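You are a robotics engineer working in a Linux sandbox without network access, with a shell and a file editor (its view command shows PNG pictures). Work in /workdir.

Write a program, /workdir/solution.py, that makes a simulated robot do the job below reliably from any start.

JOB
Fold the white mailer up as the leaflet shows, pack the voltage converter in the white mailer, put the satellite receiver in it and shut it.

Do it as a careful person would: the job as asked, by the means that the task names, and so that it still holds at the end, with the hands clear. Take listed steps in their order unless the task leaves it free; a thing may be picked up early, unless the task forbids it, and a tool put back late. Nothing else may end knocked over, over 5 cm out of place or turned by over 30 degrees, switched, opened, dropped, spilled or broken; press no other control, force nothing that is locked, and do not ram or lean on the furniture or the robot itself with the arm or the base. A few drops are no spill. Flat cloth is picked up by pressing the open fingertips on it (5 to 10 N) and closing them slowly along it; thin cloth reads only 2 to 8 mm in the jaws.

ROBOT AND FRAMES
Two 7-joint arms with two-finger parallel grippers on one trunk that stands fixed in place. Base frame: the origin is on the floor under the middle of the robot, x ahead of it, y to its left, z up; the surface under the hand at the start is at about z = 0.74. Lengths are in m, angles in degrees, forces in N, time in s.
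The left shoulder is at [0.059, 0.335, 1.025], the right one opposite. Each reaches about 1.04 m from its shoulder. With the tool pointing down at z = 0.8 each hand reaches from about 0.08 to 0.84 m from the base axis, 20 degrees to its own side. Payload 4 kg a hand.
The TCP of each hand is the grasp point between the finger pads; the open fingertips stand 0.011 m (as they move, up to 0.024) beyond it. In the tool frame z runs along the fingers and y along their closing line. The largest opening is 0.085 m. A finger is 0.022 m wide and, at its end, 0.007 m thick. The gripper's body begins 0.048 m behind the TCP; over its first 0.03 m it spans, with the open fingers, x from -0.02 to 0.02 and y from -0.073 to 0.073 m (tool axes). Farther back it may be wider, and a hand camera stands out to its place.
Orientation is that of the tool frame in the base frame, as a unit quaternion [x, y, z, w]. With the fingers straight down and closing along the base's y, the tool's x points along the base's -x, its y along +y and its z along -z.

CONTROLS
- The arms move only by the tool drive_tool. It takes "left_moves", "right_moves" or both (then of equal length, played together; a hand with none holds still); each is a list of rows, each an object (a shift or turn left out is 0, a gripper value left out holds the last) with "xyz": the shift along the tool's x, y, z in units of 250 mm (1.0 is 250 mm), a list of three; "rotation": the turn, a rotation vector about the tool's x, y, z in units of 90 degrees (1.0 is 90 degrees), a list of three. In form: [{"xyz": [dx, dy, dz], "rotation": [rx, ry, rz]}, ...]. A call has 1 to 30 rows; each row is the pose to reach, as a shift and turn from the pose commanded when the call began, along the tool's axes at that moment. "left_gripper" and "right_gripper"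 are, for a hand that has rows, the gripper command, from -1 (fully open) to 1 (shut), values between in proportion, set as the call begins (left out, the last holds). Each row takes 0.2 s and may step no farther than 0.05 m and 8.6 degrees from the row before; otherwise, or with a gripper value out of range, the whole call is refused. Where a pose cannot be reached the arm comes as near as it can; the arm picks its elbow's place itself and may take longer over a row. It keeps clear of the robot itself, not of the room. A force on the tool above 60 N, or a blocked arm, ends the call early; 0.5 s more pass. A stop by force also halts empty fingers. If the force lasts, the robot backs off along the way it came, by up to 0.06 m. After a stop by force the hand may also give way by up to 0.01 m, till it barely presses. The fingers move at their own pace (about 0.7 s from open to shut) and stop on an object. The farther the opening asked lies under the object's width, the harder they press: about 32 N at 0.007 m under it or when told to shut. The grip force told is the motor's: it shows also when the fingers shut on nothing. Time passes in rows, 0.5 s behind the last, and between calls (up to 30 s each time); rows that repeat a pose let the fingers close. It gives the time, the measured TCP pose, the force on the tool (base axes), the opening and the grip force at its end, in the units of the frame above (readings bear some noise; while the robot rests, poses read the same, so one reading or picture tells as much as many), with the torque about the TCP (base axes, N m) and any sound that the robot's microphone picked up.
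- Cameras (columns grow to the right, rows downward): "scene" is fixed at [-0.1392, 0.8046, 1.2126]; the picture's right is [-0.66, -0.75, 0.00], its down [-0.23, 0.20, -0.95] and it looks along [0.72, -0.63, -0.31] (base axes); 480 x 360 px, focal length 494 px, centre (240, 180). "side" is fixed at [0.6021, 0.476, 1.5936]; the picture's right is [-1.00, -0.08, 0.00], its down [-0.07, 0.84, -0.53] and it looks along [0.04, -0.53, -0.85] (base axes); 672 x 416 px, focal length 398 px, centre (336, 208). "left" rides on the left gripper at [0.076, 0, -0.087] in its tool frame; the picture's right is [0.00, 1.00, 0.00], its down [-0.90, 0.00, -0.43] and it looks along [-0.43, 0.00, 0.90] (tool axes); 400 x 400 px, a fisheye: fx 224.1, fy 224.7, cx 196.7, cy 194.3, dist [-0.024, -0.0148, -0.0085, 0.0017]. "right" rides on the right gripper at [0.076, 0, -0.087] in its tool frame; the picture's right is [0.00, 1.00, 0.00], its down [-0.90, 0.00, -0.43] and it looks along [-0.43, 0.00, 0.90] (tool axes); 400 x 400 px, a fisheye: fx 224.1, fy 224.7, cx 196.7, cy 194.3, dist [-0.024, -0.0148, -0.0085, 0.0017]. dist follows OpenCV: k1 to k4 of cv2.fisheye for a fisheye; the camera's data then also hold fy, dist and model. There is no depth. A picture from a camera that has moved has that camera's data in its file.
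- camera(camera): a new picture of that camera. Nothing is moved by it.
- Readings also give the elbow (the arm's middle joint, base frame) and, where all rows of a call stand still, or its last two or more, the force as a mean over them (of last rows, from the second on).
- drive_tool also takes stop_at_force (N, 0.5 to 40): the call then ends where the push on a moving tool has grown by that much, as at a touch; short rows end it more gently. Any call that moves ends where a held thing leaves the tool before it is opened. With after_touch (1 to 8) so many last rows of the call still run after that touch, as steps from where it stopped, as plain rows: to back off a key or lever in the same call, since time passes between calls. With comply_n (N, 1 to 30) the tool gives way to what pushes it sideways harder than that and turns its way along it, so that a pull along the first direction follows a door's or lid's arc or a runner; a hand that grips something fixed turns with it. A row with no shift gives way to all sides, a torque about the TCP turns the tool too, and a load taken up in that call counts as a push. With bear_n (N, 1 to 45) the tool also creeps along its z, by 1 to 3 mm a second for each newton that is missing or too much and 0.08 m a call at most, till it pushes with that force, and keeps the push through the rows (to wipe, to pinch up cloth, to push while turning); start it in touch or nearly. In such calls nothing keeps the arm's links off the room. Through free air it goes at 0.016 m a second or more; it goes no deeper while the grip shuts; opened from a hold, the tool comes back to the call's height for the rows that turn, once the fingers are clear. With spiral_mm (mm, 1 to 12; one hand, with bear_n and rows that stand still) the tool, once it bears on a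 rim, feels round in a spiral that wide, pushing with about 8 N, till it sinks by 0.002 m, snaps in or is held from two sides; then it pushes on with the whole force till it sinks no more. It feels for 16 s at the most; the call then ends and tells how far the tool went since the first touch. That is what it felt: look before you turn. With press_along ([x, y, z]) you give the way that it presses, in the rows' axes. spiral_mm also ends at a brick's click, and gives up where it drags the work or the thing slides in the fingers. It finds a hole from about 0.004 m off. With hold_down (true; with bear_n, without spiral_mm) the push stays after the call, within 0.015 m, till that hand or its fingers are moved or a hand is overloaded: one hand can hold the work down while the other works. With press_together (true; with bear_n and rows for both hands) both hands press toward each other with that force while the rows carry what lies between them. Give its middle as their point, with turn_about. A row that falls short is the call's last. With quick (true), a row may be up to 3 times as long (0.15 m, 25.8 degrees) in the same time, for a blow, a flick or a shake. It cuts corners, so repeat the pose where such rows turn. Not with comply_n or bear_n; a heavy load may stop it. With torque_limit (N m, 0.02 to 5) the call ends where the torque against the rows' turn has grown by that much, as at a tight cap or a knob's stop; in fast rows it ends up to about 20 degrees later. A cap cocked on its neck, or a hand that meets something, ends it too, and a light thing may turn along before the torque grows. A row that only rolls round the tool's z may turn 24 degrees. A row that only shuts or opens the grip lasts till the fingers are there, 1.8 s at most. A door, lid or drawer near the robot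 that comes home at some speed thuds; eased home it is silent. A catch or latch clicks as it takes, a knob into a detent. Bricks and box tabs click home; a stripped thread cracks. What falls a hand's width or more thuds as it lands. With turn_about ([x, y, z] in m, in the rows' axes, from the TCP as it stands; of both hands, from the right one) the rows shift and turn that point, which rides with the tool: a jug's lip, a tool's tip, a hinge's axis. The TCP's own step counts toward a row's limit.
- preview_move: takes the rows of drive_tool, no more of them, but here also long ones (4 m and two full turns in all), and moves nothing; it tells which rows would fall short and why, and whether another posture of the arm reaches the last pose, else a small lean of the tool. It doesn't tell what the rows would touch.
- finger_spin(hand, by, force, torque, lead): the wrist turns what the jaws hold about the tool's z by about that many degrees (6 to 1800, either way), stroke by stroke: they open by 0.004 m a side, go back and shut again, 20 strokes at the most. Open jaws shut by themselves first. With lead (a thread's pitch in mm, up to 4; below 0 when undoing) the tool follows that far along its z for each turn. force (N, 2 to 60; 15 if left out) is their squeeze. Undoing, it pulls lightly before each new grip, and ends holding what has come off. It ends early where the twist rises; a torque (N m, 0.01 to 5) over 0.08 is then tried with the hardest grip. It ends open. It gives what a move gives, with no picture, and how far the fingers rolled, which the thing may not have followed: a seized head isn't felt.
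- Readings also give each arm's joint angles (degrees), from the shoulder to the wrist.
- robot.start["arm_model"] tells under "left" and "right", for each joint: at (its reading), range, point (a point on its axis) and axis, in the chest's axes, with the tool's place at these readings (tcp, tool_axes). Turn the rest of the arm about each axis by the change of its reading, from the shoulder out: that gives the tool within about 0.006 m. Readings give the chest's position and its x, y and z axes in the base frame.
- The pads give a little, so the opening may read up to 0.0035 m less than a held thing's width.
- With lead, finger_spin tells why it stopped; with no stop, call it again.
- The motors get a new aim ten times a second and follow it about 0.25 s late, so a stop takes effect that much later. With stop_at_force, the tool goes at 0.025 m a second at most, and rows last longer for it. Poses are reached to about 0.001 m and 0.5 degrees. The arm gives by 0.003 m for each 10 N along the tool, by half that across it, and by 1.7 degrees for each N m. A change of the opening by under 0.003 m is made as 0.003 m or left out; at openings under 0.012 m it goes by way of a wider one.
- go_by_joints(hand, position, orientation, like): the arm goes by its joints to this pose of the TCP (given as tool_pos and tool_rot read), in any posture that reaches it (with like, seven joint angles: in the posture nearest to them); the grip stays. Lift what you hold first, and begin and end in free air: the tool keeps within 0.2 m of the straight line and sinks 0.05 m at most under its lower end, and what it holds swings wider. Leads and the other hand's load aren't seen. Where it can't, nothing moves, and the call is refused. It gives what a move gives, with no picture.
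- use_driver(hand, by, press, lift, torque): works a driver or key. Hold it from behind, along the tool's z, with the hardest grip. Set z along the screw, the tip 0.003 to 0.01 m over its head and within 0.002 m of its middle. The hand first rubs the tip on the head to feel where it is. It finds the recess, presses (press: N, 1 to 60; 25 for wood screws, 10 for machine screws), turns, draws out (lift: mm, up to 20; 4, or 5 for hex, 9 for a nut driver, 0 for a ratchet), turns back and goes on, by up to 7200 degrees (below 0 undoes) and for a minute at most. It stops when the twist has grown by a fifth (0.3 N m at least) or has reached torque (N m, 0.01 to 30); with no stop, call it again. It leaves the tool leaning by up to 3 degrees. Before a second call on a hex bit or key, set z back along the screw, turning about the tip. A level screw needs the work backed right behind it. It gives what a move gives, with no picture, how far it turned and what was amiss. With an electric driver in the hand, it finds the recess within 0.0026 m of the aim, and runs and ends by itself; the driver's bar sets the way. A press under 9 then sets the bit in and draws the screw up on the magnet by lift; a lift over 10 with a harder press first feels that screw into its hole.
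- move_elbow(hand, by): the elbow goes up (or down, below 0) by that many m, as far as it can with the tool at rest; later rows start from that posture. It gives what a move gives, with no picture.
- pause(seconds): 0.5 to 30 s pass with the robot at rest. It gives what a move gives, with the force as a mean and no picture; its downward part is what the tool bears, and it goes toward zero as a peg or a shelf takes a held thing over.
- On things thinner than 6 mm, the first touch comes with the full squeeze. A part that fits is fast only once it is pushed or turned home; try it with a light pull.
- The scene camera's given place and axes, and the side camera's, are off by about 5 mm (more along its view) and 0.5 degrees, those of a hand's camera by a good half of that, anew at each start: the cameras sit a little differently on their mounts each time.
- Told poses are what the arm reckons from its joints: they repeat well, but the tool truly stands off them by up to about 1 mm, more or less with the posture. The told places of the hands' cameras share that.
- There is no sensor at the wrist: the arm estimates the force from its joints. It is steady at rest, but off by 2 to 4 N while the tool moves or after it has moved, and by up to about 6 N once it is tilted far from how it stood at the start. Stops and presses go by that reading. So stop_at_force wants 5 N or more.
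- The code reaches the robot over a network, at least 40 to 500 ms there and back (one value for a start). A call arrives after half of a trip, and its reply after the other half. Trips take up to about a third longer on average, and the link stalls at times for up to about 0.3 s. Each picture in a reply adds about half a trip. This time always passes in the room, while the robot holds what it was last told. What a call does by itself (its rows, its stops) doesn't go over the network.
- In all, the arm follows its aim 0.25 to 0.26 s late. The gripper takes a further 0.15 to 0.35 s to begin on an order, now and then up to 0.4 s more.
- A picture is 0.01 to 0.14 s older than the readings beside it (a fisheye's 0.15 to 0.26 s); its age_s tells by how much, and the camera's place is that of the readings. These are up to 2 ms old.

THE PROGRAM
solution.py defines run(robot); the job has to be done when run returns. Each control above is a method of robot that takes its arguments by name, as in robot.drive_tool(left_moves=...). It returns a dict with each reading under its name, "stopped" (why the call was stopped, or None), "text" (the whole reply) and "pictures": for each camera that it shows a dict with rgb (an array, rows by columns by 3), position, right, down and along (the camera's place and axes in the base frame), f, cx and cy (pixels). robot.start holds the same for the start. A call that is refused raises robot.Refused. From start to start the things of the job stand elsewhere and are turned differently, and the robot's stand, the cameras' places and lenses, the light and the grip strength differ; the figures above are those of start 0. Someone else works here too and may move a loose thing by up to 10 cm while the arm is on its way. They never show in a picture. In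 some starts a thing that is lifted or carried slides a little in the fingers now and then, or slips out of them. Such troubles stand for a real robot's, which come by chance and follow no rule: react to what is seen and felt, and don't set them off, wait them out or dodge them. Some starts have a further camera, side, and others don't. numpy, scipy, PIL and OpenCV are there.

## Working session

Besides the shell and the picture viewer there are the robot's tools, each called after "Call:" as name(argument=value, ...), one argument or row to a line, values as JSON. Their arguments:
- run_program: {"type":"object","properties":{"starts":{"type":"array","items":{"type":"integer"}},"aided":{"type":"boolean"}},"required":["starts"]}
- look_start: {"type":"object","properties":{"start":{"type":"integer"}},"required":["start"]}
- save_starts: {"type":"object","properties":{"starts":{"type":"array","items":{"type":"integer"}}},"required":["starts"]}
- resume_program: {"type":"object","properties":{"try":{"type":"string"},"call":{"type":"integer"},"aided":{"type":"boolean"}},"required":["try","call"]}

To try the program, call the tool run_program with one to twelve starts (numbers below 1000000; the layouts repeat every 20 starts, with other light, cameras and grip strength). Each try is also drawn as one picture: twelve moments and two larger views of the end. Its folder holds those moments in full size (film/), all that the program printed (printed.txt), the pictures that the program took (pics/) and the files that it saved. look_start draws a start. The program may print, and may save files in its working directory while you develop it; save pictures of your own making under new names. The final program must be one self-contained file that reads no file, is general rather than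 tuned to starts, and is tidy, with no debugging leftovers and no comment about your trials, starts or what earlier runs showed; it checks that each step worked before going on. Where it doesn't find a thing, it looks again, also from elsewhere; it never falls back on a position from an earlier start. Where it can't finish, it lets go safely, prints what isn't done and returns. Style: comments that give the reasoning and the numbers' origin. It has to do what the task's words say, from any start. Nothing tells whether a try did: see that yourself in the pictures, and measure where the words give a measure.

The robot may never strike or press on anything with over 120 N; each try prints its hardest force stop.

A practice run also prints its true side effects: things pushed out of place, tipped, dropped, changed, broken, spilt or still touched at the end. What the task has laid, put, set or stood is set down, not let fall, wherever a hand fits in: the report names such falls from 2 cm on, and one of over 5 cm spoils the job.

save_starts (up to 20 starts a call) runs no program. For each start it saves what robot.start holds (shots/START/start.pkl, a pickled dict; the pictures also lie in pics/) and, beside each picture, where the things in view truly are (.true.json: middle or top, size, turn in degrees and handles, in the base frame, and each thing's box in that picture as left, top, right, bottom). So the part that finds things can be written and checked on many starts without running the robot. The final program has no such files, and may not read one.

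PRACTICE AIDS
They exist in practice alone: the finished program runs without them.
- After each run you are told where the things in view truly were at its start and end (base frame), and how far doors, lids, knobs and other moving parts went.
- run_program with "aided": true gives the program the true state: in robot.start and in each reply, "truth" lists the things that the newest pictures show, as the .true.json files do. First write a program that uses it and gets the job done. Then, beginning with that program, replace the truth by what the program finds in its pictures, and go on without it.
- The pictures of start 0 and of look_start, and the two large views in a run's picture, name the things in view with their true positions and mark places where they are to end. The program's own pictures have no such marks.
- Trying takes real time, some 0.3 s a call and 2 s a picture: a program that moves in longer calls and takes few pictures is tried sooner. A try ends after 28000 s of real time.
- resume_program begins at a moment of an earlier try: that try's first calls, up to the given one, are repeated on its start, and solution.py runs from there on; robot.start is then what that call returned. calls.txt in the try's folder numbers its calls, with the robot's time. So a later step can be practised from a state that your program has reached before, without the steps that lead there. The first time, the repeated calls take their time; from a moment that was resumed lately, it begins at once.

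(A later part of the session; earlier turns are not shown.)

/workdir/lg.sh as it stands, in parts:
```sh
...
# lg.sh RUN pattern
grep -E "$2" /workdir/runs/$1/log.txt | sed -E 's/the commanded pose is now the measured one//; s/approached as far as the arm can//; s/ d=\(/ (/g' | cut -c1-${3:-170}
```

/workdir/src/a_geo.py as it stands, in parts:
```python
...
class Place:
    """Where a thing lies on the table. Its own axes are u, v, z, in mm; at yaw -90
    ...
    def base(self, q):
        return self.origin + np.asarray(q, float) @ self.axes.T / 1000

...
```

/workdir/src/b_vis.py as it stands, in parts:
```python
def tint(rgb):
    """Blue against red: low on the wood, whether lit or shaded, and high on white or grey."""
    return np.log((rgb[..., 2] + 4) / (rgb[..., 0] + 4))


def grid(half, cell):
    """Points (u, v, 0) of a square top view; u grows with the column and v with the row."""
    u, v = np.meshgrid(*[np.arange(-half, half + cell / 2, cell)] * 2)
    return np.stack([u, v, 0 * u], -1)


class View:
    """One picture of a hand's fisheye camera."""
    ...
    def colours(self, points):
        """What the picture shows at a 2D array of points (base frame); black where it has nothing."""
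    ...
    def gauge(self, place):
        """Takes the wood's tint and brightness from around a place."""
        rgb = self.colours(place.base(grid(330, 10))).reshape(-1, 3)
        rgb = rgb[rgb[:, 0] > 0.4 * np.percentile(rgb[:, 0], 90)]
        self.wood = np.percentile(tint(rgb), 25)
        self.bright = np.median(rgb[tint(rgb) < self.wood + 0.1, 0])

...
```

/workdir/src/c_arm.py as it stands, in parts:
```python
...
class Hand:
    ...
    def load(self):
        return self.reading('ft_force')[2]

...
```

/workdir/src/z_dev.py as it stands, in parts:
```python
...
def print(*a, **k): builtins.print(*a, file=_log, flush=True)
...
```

```bash
cd /workdir && for s in 61 69 70 74 76 79 65 67 49 58; do echo "== $s"; grep -E "Stopped|folded, packed|RETRY|UPSET|MOVED|skew|shut [0-9]|eased|Traceback|Error" runs/087_start$s/log.txt | sed -E 's/ d=\(/ (/g' | cut -c1-150; done
```

```text
== 61
[158/36] 319s skew 1.0 50 (1.7,-0.3,-0.6) (0.0,1.3,0.4) RIW=102 RWT=77
[160/36] 325s shut 6 clicks=2 R(91.1,37.5,25.0) F(-1,1,-2) w9.6 o9 (0.8,3.0,-0.2) RIW=93 RWT=88 tilt1
[164/36] 332s eased clicks=2 R(91.6,37.7,21.4) F(2,2,1) w9.6 o9 (0.6,3.1,-0.2) 
[205/40] 416s shut 6 clicks=2 L(91.3,37.8,24.5) F(-2,0,-6) w9.6 o10 (-2.0,0.7,-0.3) LWT=90 LIW=91 tilt1
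[209/40] 423s eased clicks=2 L(91.8,37.6,21.1) F(1,1,-2) w9.6 o9 (-2.0,0.0,0.0) 
The mailer is folded, packed and shut.
== 69
[153/38] 286s skew 1.8 7 (2.5,-0.5,-1.9) (-0.1,1.3,-0.1) RIW=101 RWT=78
[155/38] 292s shut 6 clicks=2 R(91.7,37.8,24.9) F(-4,2,-3) w10.4 o4 (1.6,4.5,-1.9) LFE=86 LBE=85 RIW=93 RWT=87 tilt2
[159/38] 298s eased clicks=2 R(91.3,37.8,21.6) F(-3,4,-1) w10.0 o4 (0.9,4.4,-1.8) 
[195/42] 373s shut 6 clicks=2 L(91.0,36.1,23.7) F(-5,-0,-4) w9.6 o7 (-1.7,-0.7,0.3) LWT=89 LIW=91 tilt1
[199/42] 378s eased clicks=2 L(91.4,35.9,20.9) F(-4,-1,-2) w9.6 o7 (-1.7,-0.7,0.3) 
The mailer is folded, packed and shut.
== 70
  MOVED [10] white mailer [0.423 0.143 0.741] -> [0.453, 0.091, 0.742] -91.0 hands [0.4676, 0.2163, 0.8471] [0.4714, -0.0575, 0.8466]
[135/34] 264s skew 4.1 42 (2.0,-1.4,-0.8) (3.0,7.5,3.3) LFE=86 RIW=106 RWT=64
[137/34] 271s shut 6 clicks=0 R(91.7,37.5,24.0) F(1,3,-2) w9.6 o10 (1.7,14.5,0.1) RIW=111 RWT=69 tilt1
[142/34] 278s eased clicks=2 R(91.6,37.8,21.6) F(2,4,0) w9.6 o10 (1.7,14.4,0.2) RIW=94 RWT=86 tilt1
[177/38] 353s shut 6 clicks=2 L(91.1,37.7,23.0) F(-3,3,-4) w9.6 o10 (-1.3,-1.0,0.0) LWT=90 LIW=90 tilt1
[180/38] 358s eased clicks=2 L(91.4,37.2,21.8) F(-0,4,-1) w9.6 o10 (-1.3,-1.0,0.0) tilt1
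The mailer is folded, packed and shut.
== 74
[148/36] 295s skew 0.3 55 (1.5,-2.8,0.0) (-0.2,1.1,0.3) 
[150/36] 302s shut 6 clicks=0 R(89.9,37.4,25.6) F(-0,-1,-2) w9.5 o9 (0.1,2.3,0.2) tilt1
[154/36] 308s eased clicks=2 R(90.3,37.6,21.6) F(-1,1,-1) w9.5 o9 (0.1,2.3,0.2) RWT=91 RIW=89 tilt1
[189/40] 382s shut 6 clicks=2 L(91.7,37.4,23.9) F(-5,1,-4) w9.5 o10 (-2.0,-2.0,0.0) LWT=90 LIW=91 tilt1
[193/40] 388s eased clicks=2 L(91.6,37.5,21.3) F(-3,2,-1) w9.5 o10 (-1.7,-1.7,-0.3) 
The mailer is folded, packed and shut.
== 76
[164/42] 344s skew 4.3 36 (3.6,6.3,1.8) (2.9,10.8,6.1) LBE=86 RIW=105 RWT=66
[166/42] 352s shut 6 clicks=0 R(90.3,36.3,26.0) F(3,-2,-4) w9.9 o3 (1.1,18.0,2.2) RIW=110 RWT=71 tilt1
[170/42] 358s eased clicks=2 R(90.5,36.0,22.4) F(2,-2,-2) w9.9 o1 (0.8,18.3,2.1) RIW=98 RWT=83 tilt1
[210/48] 443s shut 6 clicks=0 L(91.3,36.1,24.3) F(-2,1,-6) w9.5 o9 (-1.7,3.0,-0.6) LWT=70 LIW=110 tilt1
[214/48] 450s eased clicks=2 L(90.9,35.9,21.2) F(-1,2,-5) w9.5 o6 (-1.0,3.0,-0.6) LWT=89 LIW=91 tilt1
The mailer is folded, packed and shut.
== 79
  MOVED [10] white mailer [ 0.469 -0.018  0.741] -> [0.474, 0.077, 0.742] -98.0 hands [0.4576, 0.2323, 0.8476] [0.4729, -0.0412, 0.8473]
[140/34] 333s skew 5.4 50 (0.1,-1.5,-0.6) (3.1,10.2,4.7) RIW=105 RWT=66 LFE=86 LBE=87
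[142/34] 340s shut 6 clicks=0 R(92.3,36.9,24.9) F(0,2,-4) w9.7 o10 (2.1,18.5,-0.0) RIW=111 RWT=69 tilt1
[146/34] 348s eased clicks=2 R(92.4,37.3,21.4) F(3,2,-2) w9.7 o11 (2.0,18.5,-0.0) RIW=89 RWT=92 tilt1
[186/40] 442s shut 6 clicks=2 L(91.5,36.7,24.2) F(-0,0,-4) w9.7 o8 (-1.7,0.0,0.0) LWT=90 LIW=90 tilt1
[189/40] 448s eased clicks=2 L(91.7,36.8,21.0) F(3,0,-1) w9.7 o7 (-1.7,0.0,0.0) 
The mailer is folded, packed and shut.
== 65
  MOVED [10] white mailer [0.464 0.137 0.741] -> [0.494, 0.091, 0.742] -73.0 hands [0.4685, 0.2158, 0.8473] [0.4532, -0.056, 0.8465]
[172/46] 382s skew 0.8 47 (0.8,0.0,-0.2) (-0.1,2.3,0.6) RWT=75 RIW=104
[174/46] 389s shut 6 clicks=2 R(91.5,35.7,24.0) F(-2,2,-4) w9.5 o9 (0.6,3.6,-0.3) RWT=89 RIW=91 tilt1
[178/46] 396s eased clicks=2 R(92.0,35.7,20.2) F(-1,0,-1) w9.5 o8 (0.6,3.6,-0.3) 
[215/50] 485s shut 6 clicks=2 L(91.5,38.0,24.7) F(-2,2,-5) w9.5 o8 (-1.7,-0.7,0.3) LWT=90 LIW=90 tilt1
[218/50] 491s eased clicks=2 L(91.2,37.4,21.0) F(1,2,-2) w9.5 o7 (-1.0,-1.3,0.3) 
The mailer is folded, packed and shut.
== 67
[138/32] 294s skew 1.2 47 (0.2,-1.8,-1.1) (0.1,0.1,0.0) 
[140/32] 300s shut 6 clicks=0 R(90.5,36.7,25.4) F(-4,1,1) w9.1 o10 (0.4,2.7,-0.8) tilt1
[145/32] 308s eased clicks=2 R(90.9,37.0,21.2) F(-1,-0,1) w9.6 o11 (0.4,2.7,-0.8) RWT=91 RIW=89 tilt1
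[181/36] 387s shut 6 clicks=2 L(90.6,37.5,24.8) F(-4,3,-3) w9.6 o4 (-2.0,0.7,-0.3) LWT=91 LIW=90 tilt1
[184/36] 392s eased clicks=2 L(90.2,36.4,22.0) F(-1,3,0) w9.6 o2 (-1.0,-0.3,-0.3) tilt1
The mailer is folded, packed and shut.
== 49
[156/40] 292s skew 1.4 51 (2.4,-0.9,-0.9) (0.3,1.5,0.5) RIW=105
[158/40] 299s shut 6 clicks=0 R(90.9,36.4,24.1) F(-3,1,-2) w9.2 o10 (1.1,3.5,-0.6) RIW=111 tilt1
[163/40] 306s eased clicks=2 R(91.0,37.1,21.3) F(-2,1,-1) w9.6 o10 (1.1,3.5,-0.6) RIW=90 RWT=90 tilt1
[199/44] 385s shut 6 clicks=2 L(90.7,36.7,23.5) F(1,0,-3) w9.6 o8 (-1.0,0.3,-0.3) LWT=91 LIW=90 tilt1
[203/44] 390s eased clicks=2 L(90.6,36.7,20.8) F(1,-0,3) w9.6 o8 (-1.0,0.3,-0.3) 
The mailer is folded, packed and shut.
== 58
[147/36] 335s skew 6.7 42 (2.3,0.2,-0.1) (0.5,14.2,6.6) LBE=93 LFE=88 RWT=64 RIW=107
[149/36] 342s shut 6 clicks=0 R(92.1,37.0,24.4) F(3,3,-2) w9.2 o7 (0.3,24.1,0.0) RWT=70 RIW=110 tilt1
[154/36] 351s eased clicks=2 R(91.8,37.4,21.2) F(2,2,0) w9.6 o8 (0.1,24.0,0.3) LBE=90 RWT=80 RIW=100 tilt1
[194/42] 441s shut 6 clicks=2 L(91.7,35.8,22.7) F(3,4,-4) w9.6 o8 (-2.0,-3.0,0.6) LWT=91 LIW=89 tilt1
[197/42] 447s eased clicks=2 L(91.5,36.4,20.5) F(5,2,-0) w9.6 o8 (-2.0,-3.3,0.3) 
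The mailer is folded, packed and shut.
```

```bash
cd /workdir && grep -H -E "MOVED|UPSET|RETRY|left the tool" runs/0[5-8]*/log.txt | grep -v "MOVED \[10\]" | sed -E 's/runs\///; s/\/log.txt//; s/ hands.*//; s/ d=\(/ (/g' | cut -c1-150 | awk -F: '{c[$1]++; if (c[$1]<=3) print}' | tail -60
```

```text
071_start45:  STOP [152] stopped in row 4 (left hand): the held thing left the tool; the commanded pose is now the measured one [-0.7, -1.4, 4.5] [-0.
071_start45:  STOP [160] stopped in row 3 (right hand): the held thing left the tool; the commanded pose is now the measured one [-0.7, 0.3, 3.9] [0.6
071_start46:  MOVED [195] voltage converter [ 0.53  -0.38   0.761] -> [0.537, -0.351, 0.761] -12.0
071_start46:[196/38] 440s UPSET a finger came down on the voltage converter (-1.2,-1.2,0.2) 
071_start46:[202/40] 449s RETRY (-0.6,-1.8,0.2) 
071_start47:  MOVED [7] white mailer [0.466 0.104 0.741] -> [0.503, 0.097, 0.742] -85.0
071_start48:  MOVED [7] white mailer [0.499 0.051 0.741] -> [0.53, 0.091, 0.742] -94.0
071_start48:[152/33] 291s UPSET the inner wall does not come up to the outer one (0.6,2.0,0.9) 
071_start48:[159/35] 302s RETRY (0.7,0.3,0.7) 
071_start49:[69/17] 142s UPSET the edge slips off the pad (0.7,-0.8,-0.4) 
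071_start49:[82/23] 158s RETRY (-0.5,-0.3,-0.3) tilt7
071_start49:  STOP [170] stopped in row 4 (left hand): the held thing left the tool; the commanded pose is now the measured one [-1.8, -2.2, 7.4] [-0.
071_start50:  STOP [124] stopped in row 6 (left hand): the held thing left the tool; the commanded pose is now the measured one [-0.7, -0.8, 3.7] [0.2
071_start50:  STOP [160] stopped in row 2 (left hand): the held thing left the tool; the commanded pose is now the measured one [-0.5, 0.2, -0.4] [0.4
071_start56:  MOVED [7] white mailer [0.529 0.061 0.741] -> [0.548, 0.085, 0.741] -100.0
071_start56:  STOP [144] stopped in row 4 (left hand): the held thing left the tool; the commanded pose is now the measured one [-0.6, -0.5, 5.4] [-0.
072_start48:  STOP [178] stopped in row 3 (right hand): the held thing left the tool; the commanded pose is now the measured one [-2.7, -0.6, 2.4] [1.
073_start46:  MOVED [196] voltage converter [ 0.53  -0.38   0.761] -> [0.537, -0.351, 0.761] -12.0
076_start40:  MOVED [7] white mailer [0.619 0.128 0.741] -> [0.595, 0.095, 0.742] -100.0
076_start40:  STOP [141] stopped in row 4 (left hand): the held thing left the tool; the commanded pose is now the measured one [-1.3, 1.1, 3.6] [1.0,
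076_start49:  STOP [141] stopped in row 3 (left hand): the held thing left the tool; the commanded pose is now the measured one [-0.8, -1.2, 4.8] [-1.
076_start53:  STOP [121] stopped in row 2 (left hand): the held thing left the tool; the commanded pose is now the measured one [-4.1, 0.3, 4.0] [-0.5
076_start53:[191/37] 406s UPSET a finger came down on the voltage converter (-1.1,-1.3,0.0) 
076_start62:  STOP [138] stopped in row 2 (left hand): the held thing left the tool; the commanded pose is now the measured one [-1.2, 0.7, 0.6] [-0.6
076_start62:  STOP [188] stopped in row 3 (left hand): the held thing left the tool; the commanded pose is now the measured one [-0.7, 1.2, 0.9] [-0.5
076_start62:  MOVED [246] satellite receiver [ 0.561 -0.305  0.795] -> [0.561, -0.251, 0.761] -12.0
076_start68:  STOP [140] stopped in row 2 (left hand): the held thing left the tool; the commanded pose is now the measured one [-2.3, 0.9, 1.8] [-1.1
076_start68:  STOP [146] stopped in row 3 (right hand): the held thing left the tool; the commanded pose is now the measured one [-4.8, 0.1, 4.1] [-1.
076_start71:  STOP [134] stopped in row 3 (right hand): the held thing left the tool; the commanded pose is now the measured one [1.2, -0.9, 2.6] [1.7
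076_start71:  STOP [137] stopped in row 3 (right hand): the held thing left the tool; the commanded pose is now the measured one [1.2, -1.2, 1.2] [1.1
077_start53:  MOVED [244] satellite receiver [ 0.391 -0.273  0.795] -> [0.435, -0.229, 0.758] -10.0
077_start53:  STOP [244] stopped in row 5 (right hand): the held thing left the tool; the commanded pose is now the measured one [0.9, -0.6, -0.7] [0.
077_start53:[244/13] 473s UPSET stopped in row 5 (right hand): the held thing left the tool; the commanded pose is now the measured one (-0.8,-1.7,0.1
078_start61:[110/30] 225s RETRY (-1.8,-0.3,-0.2) 
078_start61:[123/33] 248s RETRY (-1.5,-0.2,-0.2) 
078_start61:[136/36] 272s RETRY (-1.8,-0.1,-0.2) 
078_start64:  STOP [149] stopped in row 3 (left hand): the held thing left the tool; the commanded pose is now the measured one [-1.2, 0.4, 0.2] [-0.3
078_start64:  STOP [175] stopped in row 3 (left hand): the held thing left the tool; the commanded pose is now the measured one [0.1, -1.8, 0.5] [1.4,
078_start65:  STOP [162] stopped in row 2 (right hand): the held thing left the tool; the commanded pose is now the measured one [0.2, -0.2, 3.9] [1.3
078_start69:[115/32] 209s RETRY (-0.2,-1.2,0.2) 
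078_start69:  STOP [169] stopped in row 3 (left hand): the held thing left the tool; the commanded pose is now the measured one [-2.9, 0.1, -1.9] [-0.
078_start69:[343/75] 610s RETRY (-1.0,-1.4,-0.1) 
078_start70:  STOP [126] stopped in row 3 (right hand): the held thing left the tool; the commanded pose is now the measured one [-0.1, -0.5, 5.2] [1.
078_start73:  STOP [132] stopped in row 3 (left hand): the held thing left the tool; the commanded pose is now the measured one [1.5, -0.2, 1.9] [-0.7
078_start74:[182/45] 333s RETRY (2.6,1.0,0.3) 
078_start74:  MOVED [218] white mailer [0.45  0.079 0.747] -> [0.426, 0.105, 0.741] -110.0
078_start74:[239/58] 424s RETRY (2.3,5.4,2.1) 
078_start76:[120/34] 252s RETRY (0.3,-0.3,-0.2) 
078_start76:  STOP [150] stopped in row 2 (left hand): the held thing left the tool; the commanded pose is now the measured one [-1.4, 0.3, 2.7] [-0.2
078_start76:  STOP [202] stopped in row 2 (left hand): the held thing left the tool; the commanded pose is now the measured one [0.6, 0.6, -0.5] [-0.2
085_start74:  STOP [155] stopped in row 3 (right hand): the held thing left the tool; the commanded pose is now the measured one [-0.2, -1.9, 5.4] [1.
085_start74:  STOP [174] stopped in row 5 (right hand): the held thing left the tool; the commanded pose is now the measured one [-1.7, -0.3, 4.2] [1.
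085_start74:  STOP [176] stopped in row 3 (right hand): the held thing left the tool; the commanded pose is now the measured one [-2.5, -1.6, 4.0] [0.
087_start49:  STOP [169] stopped in row 3 (left hand): the held thing left the tool; the commanded pose is now the measured one [-0.1, -1.1, 0.3] [-1.
087_start58:  STOP [142] stopped in row 3 (right hand): the held thing left the tool; the commanded pose is now the measured one [-0.3, 1.3, 3.9] [-0.
087_start67:  STOP [175] stopped in row 2 (left hand): the held thing left the tool; the commanded pose is now the measured one [0.0, -3.9, -1.5] [-2.
087_start69:  STOP [150] stopped in row 3 (left hand): the held thing left the tool; the commanded pose is now the measured one [-3.4, -0.4, 3.2] [0.9
087_start76:  STOP [149] stopped in row 2 (left hand): the held thing left the tool; the commanded pose is now the measured one [-2.0, 0.3, -0.8] [-0.
087_start76:  STOP [157] stopped in row 3 (right hand): the held thing left the tool; the commanded pose is now the measured one [-2.0, 0.6, 3.0] [0.2
087_start76:  STOP [159] stopped in row 3 (right hand): the held thing left the tool; the commanded pose is now the measured one [-0.7, 0.1, 0.4] [0.4
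```

```bash
cd /workdir && cat chk.py ed.py vt.py; cat > t40.py <<'E'
import glob,pickle,numpy as np
exec(''.join(open(f'src/{n}.py').read() for n in ('a_geo','b_vis','c_arm','d_look')))
for r in sorted(glob.glob('runs/087_*')):
    d=pickle.load(open(r+'/view01.pkl','rb'))
    if not d['true']: continue
    P=Place(*d['true']); v=View(d['picture'],d['mount']); v.gauge(P)
    rgb=v.colours(P.base(grid(40,2)+[0,60,3]))
    print(r, 'card-wood %.2f'%(np.median(tint(rgb))-v.wood), 'light %.2f'%(np.median(rgb[...,0])/v.bright), 'bright %.0f'%v.bright, [l.split()[3] for l in open(r+'/log.txt') if 'calibrated' in l or 'survey' in l], 'looks', [l.split()[3] for l in open(r+'/log.txt') if ' look ' in l and 'left' not in l][:22])
E
python t40.py
```

```text
import builtins,dis,types,solution
def walk(c):
    for i in dis.get_instructions(c):
        if i.opname in('LOAD_GLOBAL',) and not hasattr(solution,i.argval) and not hasattr(builtins,i.argval): print('UNDEFINED',c.co_name,i.argval)
    for k in c.co_consts:
        if isinstance(k,types.CodeType): walk(k)
walk(compile(open('solution.py').read(),'s','exec'))
def sub(f,*pairs):
    s=open('/workdir/src/'+f).read()
    for a,b in zip(pairs[::2],pairs[1::2]):
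        assert s.count(a)==1,(f,a,s.count(a)); s=s.replace(a,b)
    open('/workdir/src/'+f,'w').write(s)
import sys,pickle,glob,numpy as np,cv2
exec(''.join(open(f).read() for f in sorted(glob.glob('/workdir/src/[a-y]_*.py'))))
from tools_common import project
def note(h,t,*a): print(t,end=' ')
def lv(run,i):
    d=pickle.load(open(f'/workdir/runs/{run}/view{i:02d}.pkl','rb'))
    v=View(d['picture'],d['mount'],d['hand']); d['B']=Place(*d['box']); d['T']=d['true'] and Place(*d['true']); v.gauge(d['B']); return v,d
def pix(v,P):
    p=dict(v.picture); p.update(position=v.eye,right=v.axes[:,0],down=v.axes[:,1],along=v.axes[:,2]); return project(p,np.asarray(P))
def draw(v,place=None,angles=None,k=2,pts=None):
    im=cv2.resize(np.uint8(v.rgb),None,fx=k,fy=k,interpolation=cv2.INTER_CUBIC)
    if place:
        for n,(c,_) in folded(angles).items():
            for i in range(len(c)):
                q=(pix(v,place.base(np.linspace(c[i-1],c[i],12)))+0.5)*k-0.5
                cv2.polylines(im,[np.int32(q*16)],False,(255,0,0),1,cv2.LINE_AA,4)
    if pts is not None:
        for q in (pix(v,pts)+0.5)*k-0.5: cv2.circle(im,tuple(np.int32(q)),2,(0,255,0),-1)
    return im
def sheet(ims,name,cols=3):
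    while len(ims)%cols: ims.append(ims[0]*0)
    cv2.imwrite('/workdir/v/'+name,cv2.cvtColor(np.vstack([np.hstack(ims[i:i+cols]) for i in range(0,len(ims),cols)]),cv2.COLOR_RGB2BGR))
if __name__=='__main__':
    ims=[]
    for i in sys.argv[2:]:
        v,d=lv(sys.argv[1],int(i)); P=d['T'] or d['B']
        r=find_edges(v,P,folded(d['angles']),4)[0]
        ims.append(draw(v,P,d['angles'],1.5,v.eye+r@v.axes.T))
    sheet(ims,'a.png',min(3,len(ims)))
runs/087_start49 card-wood 0.55 light 1.28 bright 198 ['1606', '0.36'] looks ['789', '818', '701', '695', '754', '197', '305', '261', '117', '346', '253', '133', '237', '296', '268', '279', '327', '276', '112', '384', '152', '422']
runs/087_start58 card-wood 0.50 light 1.28 bright 167 ['1405', '0.38'] looks ['820', '848', '817', '667', '161', '217', '169', '153', '165', '145', '261', '357', '388', '395', '407', '383', '370', '366', '353', '454']
runs/087_start61 card-wood 0.56 light 1.24 bright 180 ['462', '0.44'] looks ['424', '665', '613', '577', '217', '209', '221', '217', '217', '141', '245', '233', '256', '289', '276', '297', '224', '200', '383']
runs/087_start65 card-wood 0.51 light 1.29 bright 163 ['567', '0.36'] looks ['443', '177', '367', '168', '335', '85', '890', '307', '759', '727', '253', '217', '265', '225', '141', '277', '357', '309', '365', '349', '323', '289']
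runs/087_start67 card-wood 0.60 light 1.21 bright 211 ['1032', '0.38'] looks ['598', '656', '867', '317', '317', '321', '313', '149', '389', '403', '397', '391', '399', '383', '370', '313', '462']
runs/087_start69 card-wood 0.54 light 1.33 bright 191 ['1273', '0.46'] looks ['921', '615', '782', '756', '683', '245', '277', '245', '213', '221', '141', '289', '232', '265', '264', '287', '300', '180', '172', '407']
runs/087_start70 card-wood 0.50 light 1.28 bright 176 ['1237', '0.44'] looks ['723', '702', '257', '217', '109', '358', '173', '109', '265', '257', '367', '367', '333', '372', '353', '307', '275', '433']
runs/087_start74 card-wood 0.71 light 0.00 bright 170 ['1114', '0.34'] looks ['697', '373', '605', '416', '273', '281', '309', '313', '281', '145', '357', '355', '379', '347', '371', '395', '366', '302', '410']
runs/087_start76 card-wood 0.51 light 1.33 bright 169 ['1255', '0.40'] looks ['633', '627', '560', '667', '647', '684', '221', '213', '217', '189', '225', '125', '257', '225', '205', '304', '280', '264', '307', '252', '176', '156']
runs/087_start79 card-wood 0.58 light 1.17 bright 218 ['1152', '0.35'] looks ['401', '631', '397', '823', '321', '317', '317', '321', '137', '333', '369', '383', '379', '375', '363', '335', '299', '303', '442']
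```

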